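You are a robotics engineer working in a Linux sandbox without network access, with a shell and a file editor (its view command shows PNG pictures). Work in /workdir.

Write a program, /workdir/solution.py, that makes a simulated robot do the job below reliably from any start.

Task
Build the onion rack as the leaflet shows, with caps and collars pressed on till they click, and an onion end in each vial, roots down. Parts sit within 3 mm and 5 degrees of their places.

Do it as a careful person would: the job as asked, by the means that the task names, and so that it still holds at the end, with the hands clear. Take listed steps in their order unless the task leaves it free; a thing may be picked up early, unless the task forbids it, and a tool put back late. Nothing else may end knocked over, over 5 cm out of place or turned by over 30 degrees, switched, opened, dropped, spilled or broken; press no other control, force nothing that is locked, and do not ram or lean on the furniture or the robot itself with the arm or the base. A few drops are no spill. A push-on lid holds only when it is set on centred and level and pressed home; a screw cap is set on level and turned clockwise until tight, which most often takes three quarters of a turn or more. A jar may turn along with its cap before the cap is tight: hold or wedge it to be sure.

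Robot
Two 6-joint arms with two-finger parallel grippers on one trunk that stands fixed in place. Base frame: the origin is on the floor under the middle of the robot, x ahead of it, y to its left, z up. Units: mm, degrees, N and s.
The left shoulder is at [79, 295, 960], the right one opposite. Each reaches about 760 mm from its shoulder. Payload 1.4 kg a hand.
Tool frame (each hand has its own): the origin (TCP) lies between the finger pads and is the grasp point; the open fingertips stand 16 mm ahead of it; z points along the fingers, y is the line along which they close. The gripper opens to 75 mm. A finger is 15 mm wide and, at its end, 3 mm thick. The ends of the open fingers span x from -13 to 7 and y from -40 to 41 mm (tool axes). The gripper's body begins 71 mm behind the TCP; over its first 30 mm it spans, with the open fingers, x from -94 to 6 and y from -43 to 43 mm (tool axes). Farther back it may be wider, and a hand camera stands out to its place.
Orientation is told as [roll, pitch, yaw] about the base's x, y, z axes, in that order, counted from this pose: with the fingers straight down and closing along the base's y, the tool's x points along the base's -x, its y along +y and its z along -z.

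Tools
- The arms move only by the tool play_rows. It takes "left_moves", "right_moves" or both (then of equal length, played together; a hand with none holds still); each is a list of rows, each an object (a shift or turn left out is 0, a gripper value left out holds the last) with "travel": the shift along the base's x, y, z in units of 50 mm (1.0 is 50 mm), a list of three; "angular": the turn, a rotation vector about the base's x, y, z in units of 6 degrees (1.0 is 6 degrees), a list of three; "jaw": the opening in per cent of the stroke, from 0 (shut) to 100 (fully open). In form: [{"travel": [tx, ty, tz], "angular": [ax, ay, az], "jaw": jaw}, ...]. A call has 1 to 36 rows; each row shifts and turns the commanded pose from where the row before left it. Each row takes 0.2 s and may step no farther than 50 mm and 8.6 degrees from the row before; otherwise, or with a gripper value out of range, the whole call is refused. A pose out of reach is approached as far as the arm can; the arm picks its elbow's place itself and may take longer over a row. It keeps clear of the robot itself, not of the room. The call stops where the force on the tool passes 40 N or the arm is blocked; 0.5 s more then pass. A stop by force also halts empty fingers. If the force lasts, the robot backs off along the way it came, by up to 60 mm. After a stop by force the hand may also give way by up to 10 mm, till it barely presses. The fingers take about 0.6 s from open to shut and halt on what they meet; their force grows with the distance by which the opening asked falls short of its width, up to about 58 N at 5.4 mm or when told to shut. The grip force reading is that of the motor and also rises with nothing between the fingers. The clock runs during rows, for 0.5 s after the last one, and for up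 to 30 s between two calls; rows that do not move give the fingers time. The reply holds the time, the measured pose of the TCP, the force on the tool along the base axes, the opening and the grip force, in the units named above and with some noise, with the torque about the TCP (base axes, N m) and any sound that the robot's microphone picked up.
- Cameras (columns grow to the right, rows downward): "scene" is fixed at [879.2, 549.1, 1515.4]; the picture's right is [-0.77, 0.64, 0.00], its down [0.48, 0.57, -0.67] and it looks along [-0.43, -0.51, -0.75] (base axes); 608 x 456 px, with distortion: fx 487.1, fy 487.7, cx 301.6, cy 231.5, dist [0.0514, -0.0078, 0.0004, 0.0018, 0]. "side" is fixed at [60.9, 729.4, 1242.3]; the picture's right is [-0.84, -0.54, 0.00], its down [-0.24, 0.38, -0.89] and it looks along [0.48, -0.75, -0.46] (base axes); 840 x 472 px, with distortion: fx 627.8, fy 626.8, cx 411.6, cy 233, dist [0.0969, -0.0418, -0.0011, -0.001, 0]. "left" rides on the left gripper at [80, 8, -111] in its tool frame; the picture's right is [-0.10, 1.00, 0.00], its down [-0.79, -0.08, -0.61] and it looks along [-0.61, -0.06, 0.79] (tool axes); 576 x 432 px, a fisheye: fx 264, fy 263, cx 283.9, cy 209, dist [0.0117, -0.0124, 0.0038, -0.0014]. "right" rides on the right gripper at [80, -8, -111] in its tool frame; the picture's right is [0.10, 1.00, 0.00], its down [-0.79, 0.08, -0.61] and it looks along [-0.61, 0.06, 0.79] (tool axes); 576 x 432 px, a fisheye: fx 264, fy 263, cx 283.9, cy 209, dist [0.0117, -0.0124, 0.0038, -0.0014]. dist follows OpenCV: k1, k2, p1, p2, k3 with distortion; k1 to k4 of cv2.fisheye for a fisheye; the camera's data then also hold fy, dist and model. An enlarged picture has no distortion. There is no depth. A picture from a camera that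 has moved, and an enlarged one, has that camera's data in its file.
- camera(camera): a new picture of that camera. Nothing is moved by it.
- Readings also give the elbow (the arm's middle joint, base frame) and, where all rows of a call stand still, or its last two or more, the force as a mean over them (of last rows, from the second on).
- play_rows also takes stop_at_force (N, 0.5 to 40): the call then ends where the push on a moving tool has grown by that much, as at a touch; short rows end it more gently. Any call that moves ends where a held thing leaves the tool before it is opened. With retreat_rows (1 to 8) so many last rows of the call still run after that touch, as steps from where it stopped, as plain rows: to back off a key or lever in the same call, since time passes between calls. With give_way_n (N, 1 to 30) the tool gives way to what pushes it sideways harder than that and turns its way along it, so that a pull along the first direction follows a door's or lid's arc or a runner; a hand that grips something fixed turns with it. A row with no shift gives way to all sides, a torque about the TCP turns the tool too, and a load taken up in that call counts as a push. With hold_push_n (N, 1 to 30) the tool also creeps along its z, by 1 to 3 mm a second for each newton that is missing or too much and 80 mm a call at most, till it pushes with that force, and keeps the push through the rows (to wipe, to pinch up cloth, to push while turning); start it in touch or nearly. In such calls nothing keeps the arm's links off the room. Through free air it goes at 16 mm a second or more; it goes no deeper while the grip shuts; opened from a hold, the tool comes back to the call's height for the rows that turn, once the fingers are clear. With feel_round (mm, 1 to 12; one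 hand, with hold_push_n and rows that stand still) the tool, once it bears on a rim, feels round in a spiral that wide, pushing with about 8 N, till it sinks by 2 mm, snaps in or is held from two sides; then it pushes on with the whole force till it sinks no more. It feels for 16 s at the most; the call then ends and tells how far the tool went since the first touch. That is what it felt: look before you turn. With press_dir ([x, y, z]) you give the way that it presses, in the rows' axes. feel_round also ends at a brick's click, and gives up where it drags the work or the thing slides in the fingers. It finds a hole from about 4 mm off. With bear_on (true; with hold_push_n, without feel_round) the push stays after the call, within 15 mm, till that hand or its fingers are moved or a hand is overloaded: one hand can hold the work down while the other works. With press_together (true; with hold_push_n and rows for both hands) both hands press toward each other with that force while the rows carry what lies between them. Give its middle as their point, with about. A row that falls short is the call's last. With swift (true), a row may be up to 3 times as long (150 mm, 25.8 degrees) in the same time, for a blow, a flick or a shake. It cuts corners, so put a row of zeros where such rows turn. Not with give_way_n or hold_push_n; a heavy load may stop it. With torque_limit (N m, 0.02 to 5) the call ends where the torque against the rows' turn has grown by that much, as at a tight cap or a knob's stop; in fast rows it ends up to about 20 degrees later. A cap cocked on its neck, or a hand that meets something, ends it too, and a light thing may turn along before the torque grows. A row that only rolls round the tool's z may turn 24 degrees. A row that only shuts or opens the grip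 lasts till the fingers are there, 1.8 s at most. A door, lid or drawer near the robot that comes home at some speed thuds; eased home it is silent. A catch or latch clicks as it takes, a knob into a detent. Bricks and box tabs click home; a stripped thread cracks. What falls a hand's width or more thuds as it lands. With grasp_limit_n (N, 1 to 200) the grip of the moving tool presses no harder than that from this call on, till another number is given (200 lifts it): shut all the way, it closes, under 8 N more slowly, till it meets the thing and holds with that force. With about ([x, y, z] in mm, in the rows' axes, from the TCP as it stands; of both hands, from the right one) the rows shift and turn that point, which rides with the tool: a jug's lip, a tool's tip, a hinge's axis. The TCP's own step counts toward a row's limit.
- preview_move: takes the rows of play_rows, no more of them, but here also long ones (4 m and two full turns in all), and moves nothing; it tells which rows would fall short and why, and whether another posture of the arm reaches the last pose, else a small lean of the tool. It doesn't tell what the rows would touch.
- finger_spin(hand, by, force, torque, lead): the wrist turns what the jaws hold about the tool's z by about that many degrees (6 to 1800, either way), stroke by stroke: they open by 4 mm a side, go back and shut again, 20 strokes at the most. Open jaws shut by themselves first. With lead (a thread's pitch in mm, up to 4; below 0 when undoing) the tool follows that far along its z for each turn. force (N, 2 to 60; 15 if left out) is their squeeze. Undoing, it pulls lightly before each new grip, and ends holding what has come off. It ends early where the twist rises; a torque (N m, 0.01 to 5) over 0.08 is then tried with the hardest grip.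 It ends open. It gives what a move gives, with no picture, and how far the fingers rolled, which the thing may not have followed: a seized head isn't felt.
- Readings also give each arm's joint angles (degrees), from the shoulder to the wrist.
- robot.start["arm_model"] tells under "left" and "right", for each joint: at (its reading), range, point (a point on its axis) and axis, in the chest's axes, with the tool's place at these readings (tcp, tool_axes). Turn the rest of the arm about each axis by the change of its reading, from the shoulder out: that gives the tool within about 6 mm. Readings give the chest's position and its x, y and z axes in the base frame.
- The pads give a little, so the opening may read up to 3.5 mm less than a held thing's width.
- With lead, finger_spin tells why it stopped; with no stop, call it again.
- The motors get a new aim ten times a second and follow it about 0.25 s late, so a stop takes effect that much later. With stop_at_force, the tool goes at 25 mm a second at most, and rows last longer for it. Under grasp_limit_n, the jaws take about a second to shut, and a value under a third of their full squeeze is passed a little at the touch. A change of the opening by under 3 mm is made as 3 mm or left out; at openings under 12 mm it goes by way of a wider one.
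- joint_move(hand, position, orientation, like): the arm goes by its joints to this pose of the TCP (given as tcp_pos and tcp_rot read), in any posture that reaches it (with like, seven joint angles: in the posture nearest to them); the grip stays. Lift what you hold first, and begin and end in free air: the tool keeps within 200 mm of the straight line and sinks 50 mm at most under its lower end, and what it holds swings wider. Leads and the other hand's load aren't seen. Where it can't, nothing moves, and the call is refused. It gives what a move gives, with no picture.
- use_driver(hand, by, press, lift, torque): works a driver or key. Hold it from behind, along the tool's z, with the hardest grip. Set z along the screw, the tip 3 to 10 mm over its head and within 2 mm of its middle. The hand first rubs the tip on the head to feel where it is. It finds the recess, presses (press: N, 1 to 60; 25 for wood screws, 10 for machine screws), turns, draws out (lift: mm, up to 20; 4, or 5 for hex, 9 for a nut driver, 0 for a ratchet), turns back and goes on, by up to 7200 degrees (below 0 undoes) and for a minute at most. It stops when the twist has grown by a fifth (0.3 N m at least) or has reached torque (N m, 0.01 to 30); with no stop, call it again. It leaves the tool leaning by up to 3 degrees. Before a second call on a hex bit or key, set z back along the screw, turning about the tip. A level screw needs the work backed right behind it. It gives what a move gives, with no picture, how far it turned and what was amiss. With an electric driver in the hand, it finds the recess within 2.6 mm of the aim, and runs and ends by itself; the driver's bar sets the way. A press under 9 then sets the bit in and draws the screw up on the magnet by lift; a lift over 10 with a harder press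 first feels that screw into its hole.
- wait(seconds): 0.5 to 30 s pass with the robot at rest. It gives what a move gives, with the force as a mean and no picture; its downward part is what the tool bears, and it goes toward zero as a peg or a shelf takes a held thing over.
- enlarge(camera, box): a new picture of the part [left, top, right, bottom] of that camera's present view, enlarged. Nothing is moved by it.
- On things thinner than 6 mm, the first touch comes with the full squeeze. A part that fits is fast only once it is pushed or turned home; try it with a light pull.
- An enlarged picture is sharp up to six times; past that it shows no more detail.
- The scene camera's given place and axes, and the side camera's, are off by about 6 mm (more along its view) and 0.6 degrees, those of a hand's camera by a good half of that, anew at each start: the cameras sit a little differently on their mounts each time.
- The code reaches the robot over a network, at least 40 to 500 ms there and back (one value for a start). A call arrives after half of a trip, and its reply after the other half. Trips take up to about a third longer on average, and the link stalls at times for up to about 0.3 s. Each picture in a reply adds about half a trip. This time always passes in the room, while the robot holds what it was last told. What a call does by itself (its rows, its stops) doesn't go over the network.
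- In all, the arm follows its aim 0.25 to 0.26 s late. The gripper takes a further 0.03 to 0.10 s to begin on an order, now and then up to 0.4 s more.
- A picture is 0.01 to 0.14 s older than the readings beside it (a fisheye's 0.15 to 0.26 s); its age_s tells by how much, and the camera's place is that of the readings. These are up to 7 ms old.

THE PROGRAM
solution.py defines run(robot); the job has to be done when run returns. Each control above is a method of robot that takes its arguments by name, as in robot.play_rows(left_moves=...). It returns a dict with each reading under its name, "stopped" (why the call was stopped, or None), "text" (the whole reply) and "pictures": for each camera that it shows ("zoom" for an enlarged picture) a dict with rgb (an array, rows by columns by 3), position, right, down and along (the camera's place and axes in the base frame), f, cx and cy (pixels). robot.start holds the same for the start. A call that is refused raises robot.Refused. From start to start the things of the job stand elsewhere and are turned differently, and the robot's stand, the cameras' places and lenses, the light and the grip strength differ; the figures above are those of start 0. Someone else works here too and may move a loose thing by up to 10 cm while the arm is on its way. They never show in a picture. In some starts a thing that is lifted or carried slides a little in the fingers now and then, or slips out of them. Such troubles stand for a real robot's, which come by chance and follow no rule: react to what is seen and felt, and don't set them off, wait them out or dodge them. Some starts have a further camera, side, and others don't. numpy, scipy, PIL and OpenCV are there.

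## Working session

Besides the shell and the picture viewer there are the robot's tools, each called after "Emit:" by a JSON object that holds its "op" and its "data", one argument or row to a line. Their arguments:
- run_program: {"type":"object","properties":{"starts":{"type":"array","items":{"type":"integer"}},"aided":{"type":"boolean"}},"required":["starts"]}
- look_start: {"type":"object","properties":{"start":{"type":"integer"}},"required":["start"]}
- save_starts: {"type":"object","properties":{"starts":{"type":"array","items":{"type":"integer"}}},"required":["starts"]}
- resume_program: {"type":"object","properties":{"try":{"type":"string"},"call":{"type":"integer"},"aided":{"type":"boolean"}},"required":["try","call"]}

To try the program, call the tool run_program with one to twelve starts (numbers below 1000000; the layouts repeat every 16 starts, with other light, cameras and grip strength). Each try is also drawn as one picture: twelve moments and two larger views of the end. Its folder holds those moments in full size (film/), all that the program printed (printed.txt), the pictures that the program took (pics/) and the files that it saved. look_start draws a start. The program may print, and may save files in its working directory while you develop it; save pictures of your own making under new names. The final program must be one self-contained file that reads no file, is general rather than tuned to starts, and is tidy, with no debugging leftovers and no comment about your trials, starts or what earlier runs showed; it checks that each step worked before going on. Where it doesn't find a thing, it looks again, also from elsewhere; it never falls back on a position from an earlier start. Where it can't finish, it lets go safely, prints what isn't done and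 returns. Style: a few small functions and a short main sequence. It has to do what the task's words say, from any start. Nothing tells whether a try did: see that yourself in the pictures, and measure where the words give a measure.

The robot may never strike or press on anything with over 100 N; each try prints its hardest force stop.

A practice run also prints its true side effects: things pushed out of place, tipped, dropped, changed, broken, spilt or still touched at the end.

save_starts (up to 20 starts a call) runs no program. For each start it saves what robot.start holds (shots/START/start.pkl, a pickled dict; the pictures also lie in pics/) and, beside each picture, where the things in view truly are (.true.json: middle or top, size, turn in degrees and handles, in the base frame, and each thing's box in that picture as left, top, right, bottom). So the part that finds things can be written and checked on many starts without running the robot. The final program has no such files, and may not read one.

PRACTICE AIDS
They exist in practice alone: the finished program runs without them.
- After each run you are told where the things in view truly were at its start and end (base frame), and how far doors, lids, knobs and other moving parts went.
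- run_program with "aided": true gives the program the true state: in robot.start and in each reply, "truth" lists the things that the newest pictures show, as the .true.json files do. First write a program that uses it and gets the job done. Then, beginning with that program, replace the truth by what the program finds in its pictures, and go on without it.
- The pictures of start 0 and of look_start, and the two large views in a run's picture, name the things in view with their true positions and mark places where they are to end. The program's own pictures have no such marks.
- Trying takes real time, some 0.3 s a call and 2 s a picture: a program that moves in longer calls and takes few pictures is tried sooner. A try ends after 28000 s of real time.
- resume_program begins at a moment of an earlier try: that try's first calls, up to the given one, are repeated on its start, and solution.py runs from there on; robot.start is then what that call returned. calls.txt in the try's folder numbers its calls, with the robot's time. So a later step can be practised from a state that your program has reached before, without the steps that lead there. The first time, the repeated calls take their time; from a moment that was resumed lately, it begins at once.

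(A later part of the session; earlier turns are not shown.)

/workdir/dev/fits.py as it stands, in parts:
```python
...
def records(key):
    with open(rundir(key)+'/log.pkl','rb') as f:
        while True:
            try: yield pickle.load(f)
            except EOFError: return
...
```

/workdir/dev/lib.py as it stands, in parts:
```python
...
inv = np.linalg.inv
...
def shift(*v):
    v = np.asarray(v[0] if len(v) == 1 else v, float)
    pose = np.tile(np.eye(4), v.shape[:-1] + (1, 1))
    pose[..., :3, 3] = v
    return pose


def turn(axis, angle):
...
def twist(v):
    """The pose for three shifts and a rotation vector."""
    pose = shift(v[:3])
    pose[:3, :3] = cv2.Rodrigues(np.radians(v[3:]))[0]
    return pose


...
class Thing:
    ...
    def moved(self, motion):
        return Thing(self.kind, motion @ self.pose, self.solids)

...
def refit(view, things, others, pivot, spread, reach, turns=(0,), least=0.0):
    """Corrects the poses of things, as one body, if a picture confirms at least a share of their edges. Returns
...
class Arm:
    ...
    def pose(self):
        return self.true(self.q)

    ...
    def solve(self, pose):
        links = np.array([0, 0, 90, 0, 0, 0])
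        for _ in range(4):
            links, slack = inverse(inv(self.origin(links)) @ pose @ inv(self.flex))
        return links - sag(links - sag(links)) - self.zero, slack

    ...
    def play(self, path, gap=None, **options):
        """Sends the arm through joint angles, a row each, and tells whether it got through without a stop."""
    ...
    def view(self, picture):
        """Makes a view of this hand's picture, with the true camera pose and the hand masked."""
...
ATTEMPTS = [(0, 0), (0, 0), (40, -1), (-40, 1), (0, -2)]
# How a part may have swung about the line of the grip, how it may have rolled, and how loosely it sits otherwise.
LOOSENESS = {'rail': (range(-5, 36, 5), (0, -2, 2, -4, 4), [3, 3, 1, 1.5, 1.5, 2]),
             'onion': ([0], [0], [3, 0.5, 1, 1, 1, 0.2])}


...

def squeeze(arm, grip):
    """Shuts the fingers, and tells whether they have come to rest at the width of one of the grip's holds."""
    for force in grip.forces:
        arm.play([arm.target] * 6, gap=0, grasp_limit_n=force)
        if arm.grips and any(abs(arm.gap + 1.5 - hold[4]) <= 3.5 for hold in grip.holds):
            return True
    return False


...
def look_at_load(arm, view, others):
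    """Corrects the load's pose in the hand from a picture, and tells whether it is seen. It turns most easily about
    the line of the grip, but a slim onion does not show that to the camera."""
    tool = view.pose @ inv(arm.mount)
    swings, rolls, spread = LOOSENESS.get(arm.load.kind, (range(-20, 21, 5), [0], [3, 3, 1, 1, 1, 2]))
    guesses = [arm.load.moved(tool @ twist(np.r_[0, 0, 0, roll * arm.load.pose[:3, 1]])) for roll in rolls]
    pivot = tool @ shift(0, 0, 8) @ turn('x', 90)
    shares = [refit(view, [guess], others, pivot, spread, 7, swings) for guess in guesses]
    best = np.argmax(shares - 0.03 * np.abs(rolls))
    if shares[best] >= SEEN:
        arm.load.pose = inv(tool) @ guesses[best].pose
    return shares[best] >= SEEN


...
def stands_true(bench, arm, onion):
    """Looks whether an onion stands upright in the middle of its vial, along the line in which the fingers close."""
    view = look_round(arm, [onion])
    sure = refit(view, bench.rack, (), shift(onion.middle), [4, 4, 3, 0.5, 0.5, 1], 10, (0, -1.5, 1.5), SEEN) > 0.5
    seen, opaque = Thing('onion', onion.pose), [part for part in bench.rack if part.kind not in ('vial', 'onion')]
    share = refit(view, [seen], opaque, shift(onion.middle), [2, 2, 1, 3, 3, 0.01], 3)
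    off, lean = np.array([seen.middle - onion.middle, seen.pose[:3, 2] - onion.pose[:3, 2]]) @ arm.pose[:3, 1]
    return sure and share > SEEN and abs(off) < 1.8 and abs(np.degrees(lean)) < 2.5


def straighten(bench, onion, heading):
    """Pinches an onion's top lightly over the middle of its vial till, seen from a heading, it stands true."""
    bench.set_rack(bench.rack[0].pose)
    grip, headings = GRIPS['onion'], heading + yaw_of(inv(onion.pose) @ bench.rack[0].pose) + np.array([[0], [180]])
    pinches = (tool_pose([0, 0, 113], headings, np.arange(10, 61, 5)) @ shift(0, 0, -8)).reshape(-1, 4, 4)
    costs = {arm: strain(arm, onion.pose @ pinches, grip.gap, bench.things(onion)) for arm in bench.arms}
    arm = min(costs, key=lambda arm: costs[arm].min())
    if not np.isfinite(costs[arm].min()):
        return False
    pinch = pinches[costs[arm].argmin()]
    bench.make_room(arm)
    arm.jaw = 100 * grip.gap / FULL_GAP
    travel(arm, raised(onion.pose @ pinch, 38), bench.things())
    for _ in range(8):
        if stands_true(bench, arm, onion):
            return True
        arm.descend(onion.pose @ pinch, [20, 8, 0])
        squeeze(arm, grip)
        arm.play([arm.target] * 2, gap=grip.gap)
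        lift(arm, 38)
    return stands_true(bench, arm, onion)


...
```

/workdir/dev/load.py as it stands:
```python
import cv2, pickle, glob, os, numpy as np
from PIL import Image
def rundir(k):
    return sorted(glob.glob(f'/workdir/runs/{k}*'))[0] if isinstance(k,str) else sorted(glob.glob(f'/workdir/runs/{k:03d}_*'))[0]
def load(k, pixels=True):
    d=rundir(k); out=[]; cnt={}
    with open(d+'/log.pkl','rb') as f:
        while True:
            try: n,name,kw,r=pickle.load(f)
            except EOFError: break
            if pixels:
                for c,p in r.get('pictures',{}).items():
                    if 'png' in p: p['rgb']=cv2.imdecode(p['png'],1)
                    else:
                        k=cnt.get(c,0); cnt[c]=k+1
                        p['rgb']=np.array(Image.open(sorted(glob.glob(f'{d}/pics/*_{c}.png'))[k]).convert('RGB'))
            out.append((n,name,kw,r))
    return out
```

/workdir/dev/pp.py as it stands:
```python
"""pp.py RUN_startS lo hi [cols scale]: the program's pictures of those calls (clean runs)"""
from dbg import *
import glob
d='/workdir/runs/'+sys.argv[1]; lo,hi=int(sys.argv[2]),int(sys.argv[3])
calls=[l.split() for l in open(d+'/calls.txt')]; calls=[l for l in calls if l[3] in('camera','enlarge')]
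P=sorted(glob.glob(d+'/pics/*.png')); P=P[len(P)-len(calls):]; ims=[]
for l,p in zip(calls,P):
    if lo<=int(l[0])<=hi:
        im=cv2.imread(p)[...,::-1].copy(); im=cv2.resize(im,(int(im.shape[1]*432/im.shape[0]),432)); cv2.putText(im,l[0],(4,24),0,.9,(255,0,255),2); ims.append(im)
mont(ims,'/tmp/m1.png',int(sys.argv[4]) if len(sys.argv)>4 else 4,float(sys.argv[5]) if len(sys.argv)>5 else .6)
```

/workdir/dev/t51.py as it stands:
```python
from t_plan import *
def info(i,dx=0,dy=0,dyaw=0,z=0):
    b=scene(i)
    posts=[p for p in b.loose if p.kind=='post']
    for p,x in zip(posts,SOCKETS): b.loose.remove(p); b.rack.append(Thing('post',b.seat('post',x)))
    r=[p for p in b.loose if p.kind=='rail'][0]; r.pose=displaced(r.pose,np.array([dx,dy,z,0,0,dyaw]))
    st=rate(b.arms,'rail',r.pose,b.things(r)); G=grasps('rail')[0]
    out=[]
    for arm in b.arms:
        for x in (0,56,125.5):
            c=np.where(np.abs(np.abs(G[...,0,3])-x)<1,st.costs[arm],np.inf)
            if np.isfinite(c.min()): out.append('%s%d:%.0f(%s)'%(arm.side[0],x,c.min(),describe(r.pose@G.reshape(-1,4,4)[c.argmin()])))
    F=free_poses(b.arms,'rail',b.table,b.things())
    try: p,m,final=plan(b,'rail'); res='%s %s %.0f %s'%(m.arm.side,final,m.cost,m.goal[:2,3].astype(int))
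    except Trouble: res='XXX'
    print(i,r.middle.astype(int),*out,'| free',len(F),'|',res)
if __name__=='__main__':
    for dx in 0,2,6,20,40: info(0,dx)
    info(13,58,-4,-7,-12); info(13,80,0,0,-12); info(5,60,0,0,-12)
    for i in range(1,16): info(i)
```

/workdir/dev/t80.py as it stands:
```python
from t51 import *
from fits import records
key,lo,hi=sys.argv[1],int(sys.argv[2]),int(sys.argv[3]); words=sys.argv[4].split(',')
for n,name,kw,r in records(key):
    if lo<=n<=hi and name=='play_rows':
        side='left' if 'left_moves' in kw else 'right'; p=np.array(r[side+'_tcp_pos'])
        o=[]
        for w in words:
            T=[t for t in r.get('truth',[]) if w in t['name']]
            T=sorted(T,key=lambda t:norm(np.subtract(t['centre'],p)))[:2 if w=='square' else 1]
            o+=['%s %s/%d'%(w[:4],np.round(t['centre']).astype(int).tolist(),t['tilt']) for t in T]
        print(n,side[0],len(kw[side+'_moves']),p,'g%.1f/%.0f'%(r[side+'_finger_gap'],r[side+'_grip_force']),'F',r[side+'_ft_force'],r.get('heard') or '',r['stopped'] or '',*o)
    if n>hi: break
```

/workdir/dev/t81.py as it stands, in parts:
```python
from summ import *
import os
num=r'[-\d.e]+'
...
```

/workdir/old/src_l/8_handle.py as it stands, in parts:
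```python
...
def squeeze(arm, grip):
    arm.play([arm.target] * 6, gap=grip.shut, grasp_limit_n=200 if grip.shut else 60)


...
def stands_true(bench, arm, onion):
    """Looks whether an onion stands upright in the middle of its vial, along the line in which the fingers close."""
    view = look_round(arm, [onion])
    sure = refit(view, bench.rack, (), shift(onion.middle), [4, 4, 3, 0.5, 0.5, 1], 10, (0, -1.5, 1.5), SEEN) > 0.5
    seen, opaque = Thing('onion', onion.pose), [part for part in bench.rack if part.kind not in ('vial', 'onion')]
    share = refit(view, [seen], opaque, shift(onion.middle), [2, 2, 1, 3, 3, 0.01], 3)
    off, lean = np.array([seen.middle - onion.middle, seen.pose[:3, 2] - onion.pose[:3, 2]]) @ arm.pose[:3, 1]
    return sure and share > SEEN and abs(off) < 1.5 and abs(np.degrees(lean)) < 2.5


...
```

```bash
cd /workdir/dev; export OMP_NUM_THREADS=1 OPENBLAS_NUM_THREADS=1; sed -i 's/^import os$/import os, numpy as np/' t81.py; timeout 550 python3 t81.py '0(2[2-9]|3[0-9])' | cut -c1-170
```

```text
022 48 133 post final 15>15 [2, -15, -5] the post is not in the hand as it was [-9, -2, -4]0.22
022 48 193 post final 36>36 [0, -16, 12] [-2, -16, 2]0.53 [-4, -17, 0]0.57
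022 49 289 collar final 21>21 [-3, -48, -36]0.75 [-5, -56, -25]0.77
022 49 311 collar final 9>9 [0, 112, -34]0.65 [-2, 110, -23]0.69
022 50 263 collar final 15>15 [-127, -7, -26]
022 51 318 collar final 12>12 [-2, 51, -37]0.70 [-4, 55, -23]0.69
022 51 339 collar final 12>12 [-3, 56, -41]0.70 [-1, 54, -20]0.70
022 52 242 collar final 12>12 [-90, 80, -28]
022 52 281 collar final 12>12 [-26, 141, -30]
022 53 379 collar final 21>21 [-29, 115, -26]
022 54 272 collar final 18>18 [-20, 106, -38]0.71 [-20, 105, -24]0.70
022 54 314 collar final 9>9 [-14, 50, -39]0.72 [-11, 52, -20]0.70
022 55 303 collar final 24>24 [26, -68, -24] [-25, -102, -38]0.75 [-21, -107, -19]0.73
022 55 343 collar final 36>36 [-25, -115, -38]0.77 [-22, -116, -25]0.76
022 55 396 onion final 3>93 [-4, -10, 5] the onion slipped out of the fingers
022 56 179 vial final 21>21 [-2, -1, -16] [0, 0, -17]0.63 [-1, -1, -14]0.65
022 56 276 collar final 15>15 [-5, -59, -37]0.70 [-4, -59, -18]0.69
022 56 318 collar final 18>18 [-6, 52, -36]0.67 [-6, 51, -22]0.67
022 57 279 collar final 30>30 [0, -50, -38]0.80 [-4, -52, -24]0.79
022 57 302 collar final 21>21 [0, -115, -38]0.72 [0, -115, -22]0.71
022 61 94 rail final 36>36 [7, 5, 2] the rail slipped out of the fingers
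022 61 305 collar final 12>12 [19, 146, -28] [-18, -58, -40]0.71 [-18, -58, -22]0.72
022 61 347 collar final 30>30 [-14, -53, -35]0.78 [-16, -58, -27]0.77
022 63 292 collar final 12>12 [30, 124, -28] [-19, -57, -36]0.65 [-17, -57, -20]0.68
022 63 335 collar final 30>30 [110, 30, 78] [-15, -49, -41]0.80 [-17, -51, -24]0.81
023 66 71 post final 18>18 [2, -1, -12] [0, -1, -5]0.62 [0, 0, -1]0.82
023 66 297 collar final 15>15 [-123, -10, -26]
023 67 112 rail final 27>27 [0, 2, -1] the rail is not in the hand as it was [0, 2, -5]0.38
023 67 160 rail final 6>6 [0, 0, -7] [1, 0, 0]0.87 [0, 1, 0]0.87
023 67 365 collar final 27>27 [-5, -52, -39]0.75 [-4, -54, -20]0.75
023 67 396 collar final 9>9 [-3, -55, -38]0.72 [0, 54, -20]0.72
023 69 265 collar final 21>21 [-33, 115, -25]
023 71 287 collar final 24>24 [30, -72, -19] [-21, -102, -41]0.75 [-20, -108, -22]0.75
023 71 331 collar final 36>36 [-23, -112, -35]0.79 [-20, -115, -30]0.80
023 74 288 collar final 15>15 [-47, -60, -24]
023 74 348 collar final 24>24 [-11, 62, -38]0.75 [-11, 62, -23]0.77
023 75 256 collar final 18>18 [-109, -33, -24]
023 75 297 collar final 15>15 [-24, 50, -32]0.69 [-22, 48, -22]0.70
023 76 195 vial final 24>24 [-2, -2, -6] [-1, 0, 1]0.73 [-2, 0, 1]0.72
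023 76 331 collar final 48>48 [-10, 52, -37]0.86 [-8, 53, -25]0.90
023 78 112 rail final 33>33 [3, 4, -1] the rail slipped out of the fingers
023 78 328 collar final 21>21 [33, -128, -24]
023 78 390 collar final 9>9 [-2, -58, -37]0.70 [2, -57, -22]0.71
023 79 335 collar final 12>12 [35, 120, -28] [-14, -55, -38]0.67 [-18, -58, -21]0.69
023 79 378 collar final 30>30 [111, 28, 81] [-28, -102, -38]0.84 [-30, -105, -29]0.84
025 93 112 rail relay 33>33 [-1, 4, 1] [-3, 3, 0]0.32 [-5, 1, -5]
025 93 128 rail final 15>15 [-5, 1, -5] [1, 0, 0]0.56 [1, 0, 1]0.54
026 80 112 rail final 42>42 [-2, 0, -1] [-10, -3, 10]0.85 [-15, -3, 6]0.85
026 96 112 rail final 42>42 [-4, 0, -2] [14, 0, -6]0.85 [15, -1, -2]0.88
027 100 270 collar final 12>12 [-91, 83, -29]
027 100 291 collar final 12>12 [-24, 140, -28]
027 101 257 collar final 21>21 [-32, 117, -25]
027 102 91 post final 15>15 [1, 0, -5] [0, 0, -2]0.81 [-2, 0, 0]0.83
027 102 350 collar final 9>9 [-10, 48, -34]0.67 [-9, 52, -20]0.69
027 103 274 collar final 24>24 [26, -73, -19] [-23, -103, -40]0.75 [-21, -107, -23]0.73
027 103 317 collar final 36>36 [-24, -113, -39]0.72 [-23, -114, -29]0.75
027 109 340 collar final 12>12 [20, 144, -29] [-20, -54, -38]0.69 [-16, -55, -22]0.69
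027 112 267 collar final 18>18 [26, -83, -27]
027 112 333 collar final 24>24 [-9, 49, -41]0.74 [-8, 53, -20]0.72
027 77 349 collar final 12>12 [20, 144, -29] [-18, -55, -40]0.71 [-15, -57, -18]0.73
027 80 248 vial final 72>72 [3, 1, -5] [0, -2, -1]0.64 [-1, 0, -2]0.65
027 80 268 collar final 18>18 [26, -85, -28]
027 80 331 collar final 24>24 [-6, 49, -39]0.70 [-12, 49, -25]0.70
027 97 282 vial final 39>39 [69, -103, 2] the rack is not where it was seen [5, 56, -98]0.76
027 97 374 collar final 21>21 [-6, -47, -40]0.73 [-6, -56, -22]0.72
027 97 396 collar final 6>6 [-2, 111, -35]0.70 [-2, 110, -24]0.71
027 98 214 vial final 18>18 [0, 0, -12] [-1, 2, -12]0.58 [0, 1, -9]0.65
027 98 334 collar final 15>15 [-121, -8, -25]
027 99 250 vial final 42>42 [-1, 0, 5] [-1, 0, -2]0.69 [-3, -2, 1]0.70
027 99 321 collar final 12>12 [0, 54, -37]0.69 [-4, 55, -24]0.72
027 99 360 collar final 9>9 [-7, 54, -38]0.73 [0, 53, -14]0.73
028 104 289 collar final 15>15 [-6, -59, -39]0.68 [-3, -58, -21]0.66
028 104 330 collar final 18>18 [-4, 52, -40]0.69 [-6, 53, -21]0.67
028 105 330 collar final 30>30 [2, -48, -40]0.80 [-2, -50, -23]0.80
028 105 351 collar final 21>21 [0, -116, -40]0.70 [-1, -117, -22]0.69
028 106 318 collar final 18>18 [-48, -61, -25]
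028 106 360 collar final 24>24 [-13, 62, -36]0.71 [-12, 59, -21]0.72
028 108 323 collar final 48>48 [-7, 52, -39]0.82 [-8, 54, -24]0.90
028 108 426 collar final 18>18 [-6, 52, -38]0.71 [-9, 54, -22]0.72
028 110 315 collar final 21>21 [31, -119, -24]
028 110 379 collar final 9>9 [-4, -61, -37]0.70 [2, -58, -22]0.68
028 111 277 collar final 12>12 [34, 121, -28] [-12, -56, -39]0.73 [-17, -57, -23]0.71
028 111 319 collar final 30>30 [112, 30, 77] [-27, -104, -40]0.81 [-31, -106, -24]0.79
028 113 324 collar final 21>21 [-1, -47, -33]0.74 [-11, -50, -28]0.75
028 113 346 collar final 6>6 [-2, 112, -35]0.67 [-2, 110, -20]0.66
028 125 308 collar final 15>15 [-20, 89, -28] [-16, -61, -40]0.69 [-17, -57, -22]0.70
028 128 111 rail final 42>42 [11, -3, -6] the rail cannot be put in as it now s [0, -1, -1]0.82
028 128 408 collar final 18>18 [29, -85, -27]
028 128 472 collar final 24>24 [-10, 51, -40]0.75 [-11, 52, -24]0.73
028 144 111 rail final 42>42 [6, -2, -6] the rail cannot be put in as it now s [0, 0, 0]0.88
028 144 379 collar final 18>18 [27, -86, -27]
028 144 442 collar final 24>24 [-10, 50, -43]0.76 [-10, 52, -21]0.71
029 107 256 collar final 18>18 [-105, -31, -21]
029 107 296 collar final 15>15 [-24, 50, -38]0.73 [-22, 47, -22]0.73
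029 114 288 collar final 15>15 [-124, -5, -27]
029 115 319 collar final 27>27 [-7, -49, -36]0.79 [-8, -52, -26]0.79
029 115 341 collar final 9>9 [-6, 54, -36]0.67 [-1, 56, -20]0.66
029 116 258 collar final 12>12 [-91, 80, -28]
029 116 314 collar final 12>12 [-27, 140, -28]
029 117 112 rail final 42>42 [4, -2, -5] [0, 1, -1]0.74 [0, 0, 0]0.75
029 118 331 collar final 9>9 [-10, 52, -36]0.70 [-12, 50, -22]0.70
029 119 289 collar final 24>24 [26, -68, -21] [-23, -106, -43]0.75 [-23, -107, -21]0.75
029 119 332 collar final 36>36 [-21, -112, -39]0.82 [-23, -116, -27]0.82
029 120 289 collar final 15>15 [-5, -63, -40]0.73 [-3, -58, -17]0.70
029 120 331 collar final 18>18 [-6, 51, -37]0.70 [-2, 55, -15]0.70
029 121 392 collar final 30>30 [-1, -49, -40]0.80 [-4, -53, -23]0.81
029 121 451 collar final 21>21 [-1, -118, -41]0.71 [-1, -117, -23]0.72
029 122 274 collar final 18>18 [-49, -60, -26]
029 122 317 collar final 24>24 [-12, 58, -37]0.70 [-13, 61, -25]0.70
029 124 320 collar final 48>48 [-6, 53, -39]0.77 [-6, 54, -20]0.83
029 96 111 rail final 42>42 [10, -2, -6] the rail cannot be put in as it now s [0, -1, 0]0.86
029 96 172 rail final 30>30 [0, 0, -5] the rail cannot be put in as it now s [1, -1, 1]0.85
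029 96 368 vial final 72>72 [-2, 1, 13] [-3, 0, 11]0.57 [-2, -1, 8]0.48
029 96 432 collar final 21>21 [-1, -59, -42]0.68 [2, -57, -20]0.69
029 96 454 collar final 30>30 [-8, 61, -38]0.81 [-10, 60, -27]0.79
029 96 541 onion final 3>93 [-1, -4, -5] [0, -1, 0]0.59 [0, -1, 0]0.66
030 109 91 post final 63>63 [1, -1, -12] [-1, 0, -11]0.55 [-1, 1, 0]0.87
031 119 171 rail final 8>9 [-1, 1, -5] [-1, 0, 0]0.86 [0, 0, 0]0.84
032 129 342 collar final 9>9 [-3, -60, -40]0.70 [-4, -59, -22]0.71
032 131 300 collar final 27>27 [-5, -49, -41]0.76 [-4, -53, -20]0.78
032 131 331 collar final 9>9 [-5, 54, -40]0.71 [-3, 54, -22]0.71
032 132 260 collar final 12>12 [-91, 80, -27]
032 132 290 collar final 12>12 [-27, 141, -29]
032 133 257 collar final 21>21 [-28, 115, -25]
032 134 112 rail final 21>21 [1, 3, 0] the rail slipped out of the fingers
032 134 373 collar final 9>9 [-18, 50, -32]0.70 [-10, 54, -19]0.70
032 135 276 collar final 24>24 [23, -68, -24] [-21, -105, -35]0.75 [-22, -106, -25]0.75
032 135 318 collar final 36>36 [-21, -114, -36]0.74 [-20, -115, -29]0.73
032 135 440 onion final -0>90 [5, -17, 9] [-4, 1, -2]0.83 [-3, 1, -1]0.81
032 137 318 collar final 30>30 [-4, -48, -40]0.81 [-2, -54, -24]0.82
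032 137 339 collar final 21>21 [0, -115, -37]0.69 [-1, -118, -25]0.70
032 139 297 collar final 18>18 [-105, -32, -22]
032 139 339 collar final 12>12 [-24, 48, -40]0.66 [-20, 49, -20]0.66
032 141 278 collar final 12>12 [-15, -55, -37]0.65 [-17, -57, -19]0.66
032 142 276 collar final 21>21 [29, -125, -23]
032 142 349 collar final 9>9 [1, -59, -40]0.70 [1, -60, -21]0.68
033 131 252 post final 51>-39 [-1, 0, -1] [0, -15, -4]0.55 [2, -15, -7]0.68
035 172 364 collar final 48>48 [-6, 51, -33]0.75 [-9, 52, -27]0.81
035 173 286 collar final 12>12 [22, 142, -29] [-17, -56, -39]0.67 [-17, -57, -20]0.68
035 174 285 collar final 21>21 [36, -127, -22]
035 174 349 collar final 9>9 [0, -57, -43]0.73 [0, -59, -20]0.75
035 175 276 collar final 12>12 [34, 121, -28] [-18, -56, -39]0.71 [-18, -57, -22]0.74
035 175 318 collar final 30>30 [112, 34, 73] [-31, -104, -40]0.84 [-30, -105, -22]0.83
035 177 278 collar final 21>21 [0, -49, -34]0.74 [-8, -51, -26]0.74
035 177 300 collar final 6>6 [1, 109, -35]0.69 [-2, 109, -25]0.67
035 181 70 post final 15>15 [0, -1, -7] [-1, 0, 0]0.75 [-1, 0, 0]0.75
035 181 294 collar final 21>21 [-29, 114, -25]
035 181 519 onion relay 18>18 [-4, -1, 0] [-5, -3, 0]0.66 [-4, 0, -7]
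035 181 535 onion final -18>72 [-4, 0, -7] [3, 0, -3]0.54 [3, 0, -3]0.55
039 178 297 collar final 15>15 [-127, -7, -27]
039 179 300 collar final 12>12 [127, 23, 68] [2, 54, -38]0.68 [-2, 54, -20]0.65
039 179 322 collar final 12>12 [-6, 55, -39]0.65 [-2, 55, -21]0.67
039 179 425 onion relay 24>24 [2, 1, -1] the onion slipped out of the fingers
039 180 121 rail final 15>15 [1, 2, -9] [0, 1, 0]0.87 [0, 0, 0]0.84
039 180 269 collar final 12>12 [-88, 82, -27]
039 180 290 collar final 12>12 [-29, 140, -29]
039 182 298 collar final 18>18 [-22, 105, -37]0.68 [-22, 106, -24]0.69
039 182 348 collar final 9>9 [-12, 54, -35]0.69 [-12, 51, -17]0.69
039 183 278 collar final 24>24 [27, -72, -19] [-22, -103, -44]0.75 [-22, -106, -22]0.75
039 183 340 collar final 36>36 [-20, -113, -38]0.78 [-21, -116, -28]0.76
039 183 436 onion final -0>90 [7, -15, 10] [-7, 2, -2]0.76 [-6, 3, -1]0.80
039 184 330 collar final 15>15 [-3, -58, -38]0.73 [-4, -61, -23]0.72
039 184 371 collar final 18>18 [-10, 52, -37]0.74 [-4, 55, -13]0.73
039 185 297 collar final 30>30 [-1, -52, -41]0.82 [-4, -52, -23]0.81
039 185 319 collar final 21>21 [-1, -116, -45]0.67 [2, -116, -22]0.70
039 186 215 rail final 9>9 [-1, 2, -5] [1, 0, 0]0.87 [0, 0, 0]0.87
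039 186 379 collar final 18>18 [-54, -64, -30]
039 187 287 collar final 18>18 [-102, -33, -19]
039 187 338 collar final 12>12 [-24, 49, -41]0.70 [-20, 51, -19]0.71
039 188 91 post final 15>15 [-2, -1, -9] [-1, 0, -4]0.75 [-1, 0, -3]0.81
039 188 195 vial final 24>24 [-2, -1, -11] [-2, 2, -12]0.61 [-4, 4, -16]0.59
039 188 1065 vial final 33>33 [-1, 3, -2] [-10, 7, 14]0.68 [-11, 7, 14]0.72
039 191 323 collar final 12>12 [30, 123, -29] [-18, -56, -38]0.62 [-17, -55, -22]0.64
039 191 366 collar final 30>30 [112, 31, 77] [-16, -48, -38]0.80 [-17, -51, -26]0.78
039 192 111 rail final 42>42 [10, -4, -7] the rail cannot be put in as it now s [-1, 0, 0]0.81
039 192 172 rail final 30>30 [-1, 0, -4] the rail slipped out of the fingers
039 192 284 rail final 21>21 [-2, 1, -1] the rail slipped out of the fingers
039 192 335 rail final 24>24 [0, -1, -6] [0, 0, 1]0.79 [0, 0, 0]0.79
039 192 482 collar final 18>18 [23, -84, -28]
039 192 548 collar final 24>24 [-10, 53, -39]0.75 [-9, 53, -23]0.72
1618
```

```bash
cd /workdir/dev; export OMP_NUM_THREADS=1 OPENBLAS_NUM_THREADS=1; python3 t80.py 039_start179 422 427 onion | cut -c1-200; python3 t80.py 039_start179 457 468 onion | cut -c1-200; python3 fits.py 039_start179:458-466 2 0.9; cp /tmp/m1.png /tmp/m2.png; python3 pp.py 2>&1 | tail -1; cat ../src/6_find.py
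```

```text
422 r 4 [ 587.5 -466.1  780.8] g27.6/0 F [-0.2, 0.0, 2.6]   onio [586, -463, 759]/90
423 r 4 [ 588.1 -465.4  771.2] g27.6/0 F [-2.3, 0.1, 1.9]   onio [586, -463, 759]/90
424 r 6 [ 588.  -465.2  771. ] g10.3/8 F [-1.9, 0.4, 1.9]   onio [586, -463, 759]/90
425 r 7 [ 585.3 -462.8  789.9] g10.4/6 F [0.0, 0.8, -2.8]   onio [582, -461, 777]/91
426 r 36 [567.  -95.1 939.1] g0.0/37 F [-1.0, 0.0, 0.7] thud stopped in row 22 (right hand): the held thing left the tool; the commanded pose is now the measured one onio [484, -101, 827]/6
427 r 20 [ 270.9 -378.5  996.9] g0.0/37 F [3.5, 0.2, 2.2]   onio [485, -157, 827]/4
457 r 23 [ 592.  -506.6  812.8] g27.2/0 F [4.7, -0.8, 1.4]   onio [585, -503, 759]/90
459 r 6 [ 585.3 -504.9  791.2] g27.2/0 F [10.3, -2.5, 0.3]   onio [585, -503, 759]/90
461 r 4 [ 582.7 -505.7  776.6] g27.2/0 F [1.0, -0.7, -0.8]   onio [585, -503, 759]/90
462 r 3 [ 588.7 -508.4  780.9] g27.2/0 F [-3.4, 2.2, 1.0]   onio [585, -503, 759]/90
463 r 6 [ 590.6 -508.9  782.9] g0.0/6 F [-4.3, 1.9, 1.0]   onio [585, -507, 759]/90
464 r 6 [ 590.6 -509.   782.9] g0.0/6 F [-2.8, 2.6, 1.5]   onio [585, -507, 759]/90
465 r 6 [ 590.6 -509.1  782.9] g0.0/6 F [-3.4, 2.6, 2.0]   onio [585, -507, 759]/90
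466 r 2 [ 590.9 -508.5  783.3] g27.9/0 F [0.3, 0.7, 0.2]   onio [585, -507, 759]/90
467 r 9 [ 591.8 -509.7  820.3] g27.9/0 F [0.4, -0.1, -3.0]   onio [585, -507, 759]/90
468 r 20 [ 272.3 -377.9 1001.4] g27.9/0 F [2.9, -2.9, 1.2]   onio [485, -157, 827]/4
IndexError: list index out of range


# ---------------------------------------------------------------- finding things

# How high the rail lies on its riser, and an onion in its cradle.
STANDS = {'rail': 12, 'onion': 13.5}


def colours(view):
    """Redness, greenness and brightness of each pixel, as logarithms relative to the table top. Red or green that is
    burnt out is taken to outdo the next channel as it does on the table."""
    if not hasattr(view, 'colours'):
        mix = np.float32([[1, 0, -1], [-0.5, 1, -0.5], [1 / 3, 1 / 3, 1 / 3]]).T
        rgb = cv2.GaussianBlur(view.rgb.astype(np.float32), (0, 0), 1.0)
        pixels = view.project(grid((400, 620), (-420, 350), 10, TABLE))
        values = sample(rgb, pixels)[view.shows(pixels)]
        values = np.log(values[values.max(1) <= max(248, np.percentile(values.max(1), 10))] + 6) @ mix
        table = np.median(values[values[:, 2] >= np.percentile(values[:, 2], 40)], axis=0) @ inv(mix)
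        light = np.log(rgb + 6) - table
        for channel in 1, 0:
            burnt = (rgb[..., channel] > 248) & (rgb[..., 2] < 232)
            light[burnt, channel] = light[burnt, channel:channel + 2].max(1)
        view.colours = light @ mix
    return view.colours


def spot_base(view, heights):
    """Ideas of the base's pose: the best places for a bluish dark rectangle with lighter surroundings."""
    for height, margin in product(heights, (0.1, 0.055)):
        points = grid((200, 800), (-450, 400), 5, height + 22)
        pixels = view.project(points)
        red, _, bright = np.moveaxis(sample(colours(view), pixels), 2, 0)
        slate = (((red < -2 * margin) & (bright < -3 * margin)) - 0.4) * view.shows(pixels)
        best = (-np.inf,)
        for yaw in range(0, 180, 5):
            distance = Thing('base', turn('z', yaw)).distance(grid((-190, 191), (-190, 191), 5, 14))
            merit = cv2.filter2D(slate, -1, (distance <= 0) - 0.7 * (distance > 10) * (distance < 30), borderType=0)
            best = max(best, (merit.max(), yaw, *points.reshape(-1, 3)[merit.argmax()]))
        yield shift(*best[2:4], height) @ turn('z', best[1])


def fit_base(view, guesses, parts=()):
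    """The share of the base's edges that a picture confirms, and the base's pose, from the best of the guesses. The
    parts are those on it, in its axes."""
    fits = []
    for pose in guesses:
        rack = [Thing('base', pose), *(part.moved(pose) for part in parts)]
        for spread, reach, turns in ([15] * 3 + [4] * 3, 45, range(-9, 10, 3)), *[([6] * 3 + [2] * 3, 10, [0])] * 2:
            share = refit(view, rack, (), shift(rack[0].middle), spread, reach, turns)
        fits.append((share, rack[0].pose))
        if share > 0.85:
            break
    return max(fits, key=lambda fit: fit[0])


def unexplained(view, known):
    """Where a picture shows neither the hand nor a known thing."""
    free = 1 - view.blind
    for thing in known:
        paint(free, view.project(thing.skin), 0, 3)
    return free


def nearness(view, points):
    return np.clip(2 - norm(points - view.eye, axis=-1) / 330, 0, 1)


def likeness(view, kind):
    """How much each pixel has a kind's colour, from 0 to 1."""
    red, green, bright = np.moveaxis(colours(view), 2, 0)
    if kind == 'table':
        return 1.0 * (red > -0.04) * (bright > -0.8)
    if kind in ('collar', 'onion'):
        return np.clip((green - 0.06) / 0.35, 0, 1)
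    return np.clip(red / 0.15 - 1.3, 0, 1) * ((green < -0.01) == (kind == 'cap'))


def vote(views, kind, points, known):
    """For points in space, the share of the views in which they have a kind's colour."""
    votes = weights = 0
    for view in views:
        pixels = view.project(points)
        weight = sample(unexplained(view, known), pixels, outside=0) * nearness(view, points)
        votes, weights = votes + weight * sample(likeness(view, kind), pixels), weights + weight
    return votes / (weights + 0.15)


def colour_maps(views, kind, poses, known, cells):
    """For each pose over the origin, how well such a part on each cell fits the views' colours."""
    tall = Thing(kind, poses[0]).middle[2] > 30
    heights = (np.arange(6, 84, 15) if tall else np.arange(5, 24, 6.5))[:, None, None, None] * Z
    votes = vote(views, kind, cells + heights, known)
    half = 4 * int(np.abs(Thing(kind, poses[0]).skin[:, :2]).max() / 4 + 5)
    window = grid((-half, half + 1), (-half, half + 1), 4, 0) + heights
    for pose in poses:
        distance = Thing(kind, pose).distance(window)
        inside = np.clip(0.3 - distance / 3, 0, 1)
        if kind == 'onion':
            inside *= np.interp(carry(inv(pose), window)[..., 2], [30, 105], [-0.3, 1])
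        around = (distance > 7) & (distance < 15) & inside.any(axis=(1, 2), keepdims=True)
        kernels = inside / np.abs(inside).sum() - around / around.sum()
        yield sum(cv2.filter2D(layer, -1, kernel, borderType=0)
                  for layer, kernel in zip(votes, kernels) if kernel.any())


def edge_merit(view, poses, edges, free, blur, strong):
    """For each pose, the share of the edges that the view shows at all, and the share that it confirms."""
    points, directions = carry(poses, edges[0]), edges[1] @ np.swapaxes(poses[..., :3, :3], -1, -2)
    pixels, across = view.edge_pixels(points.reshape(-1, 3), directions.reshape(-1, 3))
    shown = sample(free, pixels, outside=0)
    confirmed = shown * np.clip(contrast(view.slopes(blur), pixels, across) / strong, -1, 1)
    return np.array([shown, confirmed]).reshape(2, len(poses), -1).mean(2)


def edge_maps(views, kind, poses, known, cells):
    """For each pose over the origin, how well such a round part on each cell fits the views' edges."""
    edges = [column[::6] for column in Thing('can', np.eye(4), SHAPES[kind]).edges([300, 0, 300])]
    for pose in poses:
        votes = weights = 0
        for view in views:
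            near = nearness(view, cells) * view.shows(view.project(cells + 20 * Z))
            shares = np.zeros((2, *near.shape))
            if near.any():
                places = shift(cells[near > 0]) @ pose
                ex, ey, _ = (inv(places) @ view.pose[:, 3])[:, :3].T
                places = places @ turn('z', np.degrees(np.arctan2(ey, ex)))
                shares[:, near > 0] = edge_merit(view, places, edges, unexplained(view, known), 1.3, 0.25)
            shares = ndimage.maximum_filter(shares, (1, 2, 2))
            votes, weights = votes + near * shares[1], weights + near * shares[0]
        yield votes / (weights + 0.7)


def candidates(views, kind, lying, known, table, stands):
    """Parts of a kind at the poses that the views speak for, each with its merit, the best first."""
    low, high = table.skin.min(0) + 12, table.skin.max(0) - 12
    cells = grid((low[0], high[0]), (low[1], high[1]), 4, TABLE)
    on_stand = np.all([stand.distance(cells + Z) > 0 for stand in stands], 0) != bool(stands)
    yaws = range(0, 360, 5) if lying else range(0, 180, 3) if kind == 'rail' else [0]
    poses = [raised(resting(kind, yaw, lying), height) for height in sorted({0, STANDS.get(kind, 0)}) for yaw in yaws]
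    maps = np.array(list((edge_maps if kind == 'vial' else colour_maps)(views, kind, poses, known, cells)))
    if kind in STANDS:
        maps[:len(yaws)] *= ~on_stand
        maps[len(yaws):] *= on_stand
    merit, best = maps.max(0), maps.argmax(0)
    merit *= np.min([thing.distance(cells + 14 * Z) for thing in known], 0) > 6
    peaks = np.argwhere((merit == ndimage.maximum_filter(merit, 9)) & (merit > 0.1))
    found = [(merit[i, j], Thing(kind, shift(cells[i, j]) @ poses[best[i, j]])) for i, j in peaks]
    return sorted(found, key=lambda candidate: -candidate[0])


def yaws_of(part):
    """The turns at which to look for a part. A post's colours tell nothing about its turn."""
    return range(-45, 45, 9) if part.kind == 'post' else [0]


def confirm(views, part, others):
    """Fits a part in the views that show it best, and gives the share of its edges that they confirm."""
    def worth(view):
        points = part.skin
        shown = view.shows(view.project(points)) & ~np.any([other.hides(view.eye, points, 0) for other in others], 0)
        return shown.mean() ** 3 / norm(part.middle - view.eye)

    yaw = 0.01 if part.kind in ('cap', 'vial', 'collar') else 3
    fits = [align(view, [part], shift(part.middle), [4, 4, 0.3, 0.01, 0.01, yaw], 7, others, yaws_of(part))
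            for view in sorted(views, key=worth)[-3:]]
    middle = np.median([part.moved(move).middle for move, _ in fits], axis=0)
    part.pose = max(fits, key=lambda fit: fit[1])[0] @ part.pose
    part.pose = shift(middle - part.middle) @ part.pose
    return np.mean([share for _, share in fits])


def find_parts(views, kind, count, known, table, stands):
    """Up to so many loose parts of a kind."""
    rated = [(merit * confirm(views, part, known), part) for lying in {kind == 'onion', kind in LYING}
             for merit, part in candidates(views, kind, lying, known, table, stands)[:count + 3]]
    parts = []
    for merit, part in sorted(rated, key=lambda candidate: -candidate[0]):
        if merit > 0.16 and all(other.distance(np.vstack([part.skin, part.middle])).min() > -2 for other in parts):
            parts.append(part)
    return parts[:count]


def stands_under(part):
    """The riser under the rail, or an onion's share of the cradle with its two forks."""
    if part.kind == 'rail':
        return [Thing('stand', level(part.pose), [(130, 35, 0, 0, 4)])]
    pose = level(part.pose @ turn('y', -90))
    forks = [Thing('fork', pose @ shift(x, 0, 0), [(2, 11, 0, 0, 22)]) for x in (33, 98)]
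    return [Thing('stand', pose @ shift(66, 0, 0), [(72, 30, 0, 0, 5)]), *forks]


def find_leaflet(views):
    """The leaning leaflet, by the edges of its board."""
    poses = np.array([shift(x, y, TABLE) @ turn('z', yaw) @ turn('y', 28)
                      for x in range(600, 860, 8) for y in range(-300, 200, 8) for yaw in range(-12, 13, 3)])
    corners = [(0, -212, 300), (0, -212, 0), (0, 212, 0), (0, 212, 300)]
    edges = joined(segment(corners[i - 1], corners[i], 35) for i in range(4))
    merit = sum(edge_merit(view, poses, edges, 1 - view.blind, 2, 0.5)[1] for view in views)
    return Thing('leaflet', poses[merit.argmax()])


def find_table(views, known):
    """A column through that part of the table top which is in reach, where its width best fits the table's colour."""
    cells, across = grid((170, 830), (-720, 560), 5, TABLE), TABLE_WIDTH // 5 + 1
    top = vote(views, 'table', cells, known) - 0.45
    right = np.convolve(top.sum(0), np.ones(across), 'valid').argmax()
    x, y, _ = cells[top[:, right:right + across].sum(1).cumsum().argmin(), right] + 5 * X
    half = (830 - x) / 2, TABLE_WIDTH / 2
    return Thing('table', shift(x + half[0], y + half[1], TABLE), [(*half, 0, -100, 100)])
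```

```bash
cd /workdir/dev; export OMP_NUM_THREADS=1 OPENBLAS_NUM_THREADS=1; python3 - <<'E'
from t51 import *
from fits import records
C={}
for n,name,kw,r in records('039_start179'):
    if n in (424,425,426) and name=='play_rows': C[n]=kw
    if n>426: break
src='''import numpy as np
C=%r
def run(robot):
    for n,kw in C.items():
        rows=[dict(r,jaw=12.0) for r in kw['right_moves']]
        r=robot.play_rows(right_moves=rows,grasp_limit_n=200)
        print(n,r['right_tcp_pos'],r['right_finger_gap'],r['right_grip_force'],r['stopped'],r.get('heard'))
''' % C
open('/workdir/solution.py','w').write(src)
E
grep -n -E '^42[2-6] ' ../runs/039_start179/calls.txt
```

```text
422:422 938.0 s play_rows
423:423 939.7 s play_rows
424:424 942.9 s play_rows
425:425 945.0 s play_rows
426:426 951.5 s play_rows
```

Emit:
{"op": "resume_program", "data": {
  "try": "039_start179",
  "call": 423,
  "aided": true
}}

```text
start 179: the program ran to its end; ended at 952 s after 3 calls; force stops 0; side effects: on onion2 is still touched; picture: runs/040_start179/film.png
truly, at the start (base frame, mm): slate base middle [483.0, -128.0, 754.0], turned -92.0 degrees; square post middle [401.0, -80.0, 780.0], turned 170.0 degrees; square post middle [651.0, 217.0, 780.0], turned 99.0 degrees; vial rail middle [611.0, -86.0, 758.0], turned 94.0 degrees; growing vial middle [351.0, 276.0, 784.0], turned -133.0 degrees; green onion end middle [588.0, -384.0, 759.0], turned -92.0 degrees; growing vial middle [355.0, 55.0, 784.0], turned -64.0 degrees; green onion end middle [587.0, -424.0, 759.0], turned -92.0 degrees; growing vial middle [390.0, 163.0, 784.0], turned 159.0 degrees; green onion end middle [586.0, -464.0, 759.0], turned -92.0 degrees; growing vial middle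 [452.0, 159.0, 784.0], turned 176.0 degrees; green onion end middle [585.0, -504.0, 759.0], turned -92.0 degrees; post cap middle [523.0, 117.0, 749.0], turned 87.0 degrees; post cap middle [707.0, 155.0, 749.0], turned 95.0 degrees; vial collar middle [473.0, -534.0, 749.0], turned -103.0 degrees; vial collar middle [461.0, -407.0, 749.0], turned -41.0 degrees
truly, at the end (base frame, mm): slate base middle [483.0, -128.0, 754.0], turned -92.0 degrees; square post middle [479.0, -260.0, 794.0], turned 178.0 degrees; square post middle [488.0, 4.0, 794.0], turned 88.0 degrees; vial rail middle [484.0, -127.0, 818.0], turned 88.0 degrees; growing vial middle [481.0, -212.0, 798.0], turned 174.0 degrees; green onion end middle [485.0, -157.0, 827.0], turned -119.0 degrees; growing vial middle [483.0, -156.0, 798.0], turned -96.0 degrees; green onion end middle [484.0, -101.0, 827.0], turned -155.0 degrees; growing vial middle [485.0, -100.0, 798.0], turned 142.0 degrees; green onion end middle [425.0, 129.0, 876.0], turned -62.0 degrees; growing vial middle [487.0, -44.0, 798.0], turned 155.0 degrees; green onion end middle [585.0, -503.0, 759.0], turned -92.0 degrees; post cap middle [488.0, 4.0, 833.0], turned 96.0 degrees; post cap middle [479.0, -260.0, 833.0], turned 54.0 degrees; vial collar middle [483.0, -156.0, 845.0], turned -61.0 degrees; vial collar middle [487.0, -44.0, 845.0], turned 9.0 degrees
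424 [588.0, -465.1, 771.0] 10.1 31.3 None None
425 [585.5, -463.0, 790.2] 10.1 31.2 None None
426 [424.2, 130.8, 889.2] 10.1 14.4 None None
```

```bash
cd /workdir && cp old/src_l/5_plan.py src/5_plan.py && python3 - <<'E'
p='src/8_handle.py'; s=open('old/src_l/8_handle.py').read()
s=s.replace("""def squeeze(arm, grip):
    arm.play([arm.target] * 6, gap=grip.shut, grasp_limit_n=200 if grip.shut else 60)


""","")
s=s.replace("""    squeeze(arm, grip)
    if not arm.grips or""","""    arm.play([arm.target] * 6, gap=grip.shut, grasp_limit_n=200 if grip.shut else 60)
    if not arm.grips or""")
s=s.replace("""        squeeze(arm, grip)
        arm.play([arm.target] * 2, gap=grip.gap)""","""        arm.play([arm.target] * 6, gap=0, grasp_limit_n=3)
        arm.play([arm.target] * 2, gap=grip.gap)""")
s=s.replace("abs(off) < 1.5 and","abs(off) < 1.8 and").replace("""    for _ in range(4):
        if stands_true""","""    for _ in range(8):
        if stands_true""")
s=s.replace("""# How a part may have swung about the line of the grip, how it may have rolled, and how loosely it sits otherwise.
LOOSENESS = {'rail': (range(-5, 36, 5), (0, -2, 2, -4, 4), [3, 3, 1, 1.5, 1.5, 2]),
             'onion': ([0], [0], [3, 0.5, 1, 1, 1, 0.2])}
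""","""# How a part may have swung about the line of the grip, rolled, or slid down, and how loosely it sits otherwise.
Slack = namedtuple('Slack', 'swings rolls slides spread', defaults=(range(-20, 21, 5), [0], [0], [3, 3, 1, 1, 1, 2]))
SLACKS = {
    'post': Slack(slides=(0, 7, 14)),
    'rail': Slack(range(-5, 36, 5), (0, -2, 2, -4, 4), spread=[3, 3, 1, 1.5, 1.5, 2]),
    'cap': Slack(),
    'vial': Slack(slides=(0, 7, 14)),
    'collar': Slack(),
    'onion': Slack([0], spread=[3, 0.5, 1, 1, 1, 0.2]),
}
""")
s=s.replace("""    tool = view.pose @ inv(arm.mount)
    swings, rolls, spread = LOOSENESS.get(arm.load.kind, (range(-20, 21, 5), [0], [3, 3, 1, 1, 1, 2]))
    guesses = [arm.load.moved(tool @ twist(np.r_[0, 0, 0, roll * arm.load.pose[:3, 1]])) for roll in rolls]
    pivot = tool @ shift(0, 0, 8) @ turn('x', 90)
    shares = [refit(view, [guess], others, pivot, spread, 7, swings) for guess in guesses]
    best = np.argmax(shares - 0.03 * np.abs(rolls))
""","""    tool, slack, axes = view.pose @ inv(arm.mount), SLACKS[arm.load.kind], arm.load.pose[:3, :3].T
    changes = list(product(slack.slides, slack.rolls))
    guesses = [arm.load.moved(tool @ twist(np.r_[-slide * axes[2], roll * axes[1]])) for slide, roll in changes]
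    pivot = tool @ shift(0, 0, 8) @ turn('x', 90)
    shares = [refit(view, [guess], others, pivot, slack.spread, 7, slack.swings) for guess in guesses]
    best = np.argmax(shares - np.abs(changes) @ [0.005, 0.03])
""")
open(p,'w').write(s)
E
./build.sh dev/logger.py dev/hooks.py; awk 'length>120' dev/lib.py
cd dev; cat t51.py | head -20; cat summ.py | head -30; cat dbg.py | head -40
```

```text
from t_plan import *
def info(i,dx=0,dy=0,dyaw=0,z=0):
    b=scene(i)
    posts=[p for p in b.loose if p.kind=='post']
    for p,x in zip(posts,SOCKETS): b.loose.remove(p); b.rack.append(Thing('post',b.seat('post',x)))
    r=[p for p in b.loose if p.kind=='rail'][0]; r.pose=displaced(r.pose,np.array([dx,dy,z,0,0,dyaw]))
    st=rate(b.arms,'rail',r.pose,b.things(r)); G=grasps('rail')[0]
    out=[]
    for arm in b.arms:
        for x in (0,56,125.5):
            c=np.where(np.abs(np.abs(G[...,0,3])-x)<1,st.costs[arm],np.inf)
            if np.isfinite(c.min()): out.append('%s%d:%.0f(%s)'%(arm.side[0],x,c.min(),describe(r.pose@G.reshape(-1,4,4)[c.argmin()])))
    F=free_poses(b.arms,'rail',b.table,b.things())
    try: p,m,final=plan(b,'rail'); res='%s %s %.0f %s'%(m.arm.side,final,m.cost,m.goal[:2,3].astype(int))
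    except Trouble: res='XXX'
    print(i,r.middle.astype(int),*out,'| free',len(F),'|',res)
if __name__=='__main__':
    for dx in 0,2,6,20,40: info(0,dx)
    info(13,58,-4,-7,-12); info(13,80,0,0,-12); info(5,60,0,0,-12)
    for i in range(1,16): info(i)
"""summ.py RUN [-all]: one line per move; only the moves that needed a retry unless -all"""
import sys,re,glob,pickle,os
def says(d):
    out=[]
    with open(d+'/log.pkl','rb') as f:
        while True:
            try: n,name,kw,r=pickle.load(f)
            except Exception: break
            if name=='note' and kw.get('what')=='say': out.append((n,kw['text']))
            elif name=='play_rows' and (r['stopped'] or 'short by' in r['text']): out.append((n,'STOP '+str(r['stopped'] or 'short')[:60]))
    return out
def cached(d):
    c=d+'/says.pkl'
    if not os.path.exists(c): pickle.dump(says(d),open(c,'wb'))
    return pickle.load(open(c,'rb'))
def true(t):
    m=re.search(r'true \(array\(\[(.*?)\]\), (\d+)',t)
    return '(%s;%s)'%(','.join('%.0f'%float(x) for x in m.group(1).split(',')),m.group(2)) if m else '()'
if __name__=='__main__':
  for d in sorted(glob.glob('/workdir/runs/%s*'%sys.argv[1])):
    print('==',d[-7:]); lines=[]
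    for n,t in cached(d):
        w=t.split()
        if w[0]=='PLAN': lines.append('%d %s %s%s p%s'%(n,w[1],w[2][0],'' if w[3]=='final' else '*',re.search(r'pitch (\S+)',t).group(1)))
        elif not lines: continue
        elif w[0]=='picked:': lines[-1]+=' pk%s g%s'%(re.search(r'share 0?(\S+)',t).group(1),re.search(r'gap (\d+)',t).group(1))
        elif w[0]=='sight': last=' s%s/%s%s'%(w[2].lstrip('0'),re.search(r'rack 0?(\S+)',t).group(1),true(t)); lines[-1]=re.sub(r' s\S+$','',lines[-1])+last
        elif w[0] in('enter','sink','press'):
            if w[1]=='False': lines[-1]+=' %s!%s'%(w[0][0].upper(),w[3])
            else: lines[-1]+=' '+w[0][0].upper()
"""Offline helpers."""
import sys; sys.path[:0]=['/workdir','/workdir/dev']
from lib import *
from load import load
from mont import mont
np.set_printoptions(precision=2,suppress=True,linewidth=170)
def draw(view,things,others=(),col=(255,0,0),img=None,s=1):
    if img is None:
        img=cv2.resize(view.rgb,None,fx=s,fy=s,interpolation=cv2.INTER_CUBIC)
    pts,_,_=visible_edges(view,things,others)
    for u,v in (view.project(pts)+.5)*s-.5:
        cv2.circle(img,(int(round(u)),int(round(v))),0 if s*view.focal[0]<500 else 1,col,-1)
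    return img
class Fake:
    def __init__(s,start): s.start=start
def tpose(t,h):
    return shift(np.array(t['centre'])-[0,0,h/2])@turn('z',t.get('turn',0))
def survey_of(key):
    """views with calibrated poses, base, arms, truth moved into the program's world"""
    L=load(key); st=L[0][3]; arms={s:Arm(Fake(st),s) for s in('left','right')}; views=[]; truth=[]
    pics={'left':[],'right':[]}
    for n,name,kw,r in L:
        for t in r.get('truth',[]):
            if not any(t['name']==s['name'] and t['centre']==s['centre'] for s in truth): truth.append(t)
        if name=="play_rows":
            a=arms["left" if "left_moves" in kw else "right"]; a.reply=r; m=a.joints(a.reading); a.q=np.clip(a.q,m-PLAY,m+PLAY)
        if name=="camera": r["pictures"][kw["camera"]]["state"]=(arms[kw["camera"]].reply,arms[kw["camera"]].q)
        if name=='camera': pics[kw['camera']].append(r['pictures'][kw['camera']])
        if name=='note' and kw.get('what')=='cal':
            a=arms[kw['side']]; a.zero,a.flex,a.mount,a.foot=kw['zero'],kw['flex'],kw['mount'],kw['foot']; base=kw['base']
            for p in pics[kw['side']]:
                a.reply,a.q=p["state"]; v=a.view(p); v.side=a.side; views.append(v)
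    b=[t for t in truth if t['name']=='slate base'][0]
    B=shift(*b['centre'][:2],740)@turn('z',b['yaw'])
    if B[:3,0]@base[:3,0]<0: B=B@turn('z',180)
    W=base@inv(B)
    kinds={'slate base':'base','square post':'post','vial rail':'rail','growing vial':'vial','green onion end':'onion','post cap':'cap','vial collar':'collar'}
    things=[]
    for t in truth:
        k=kinds[t['name']]; h=SHAPES[k][-1][4]
```

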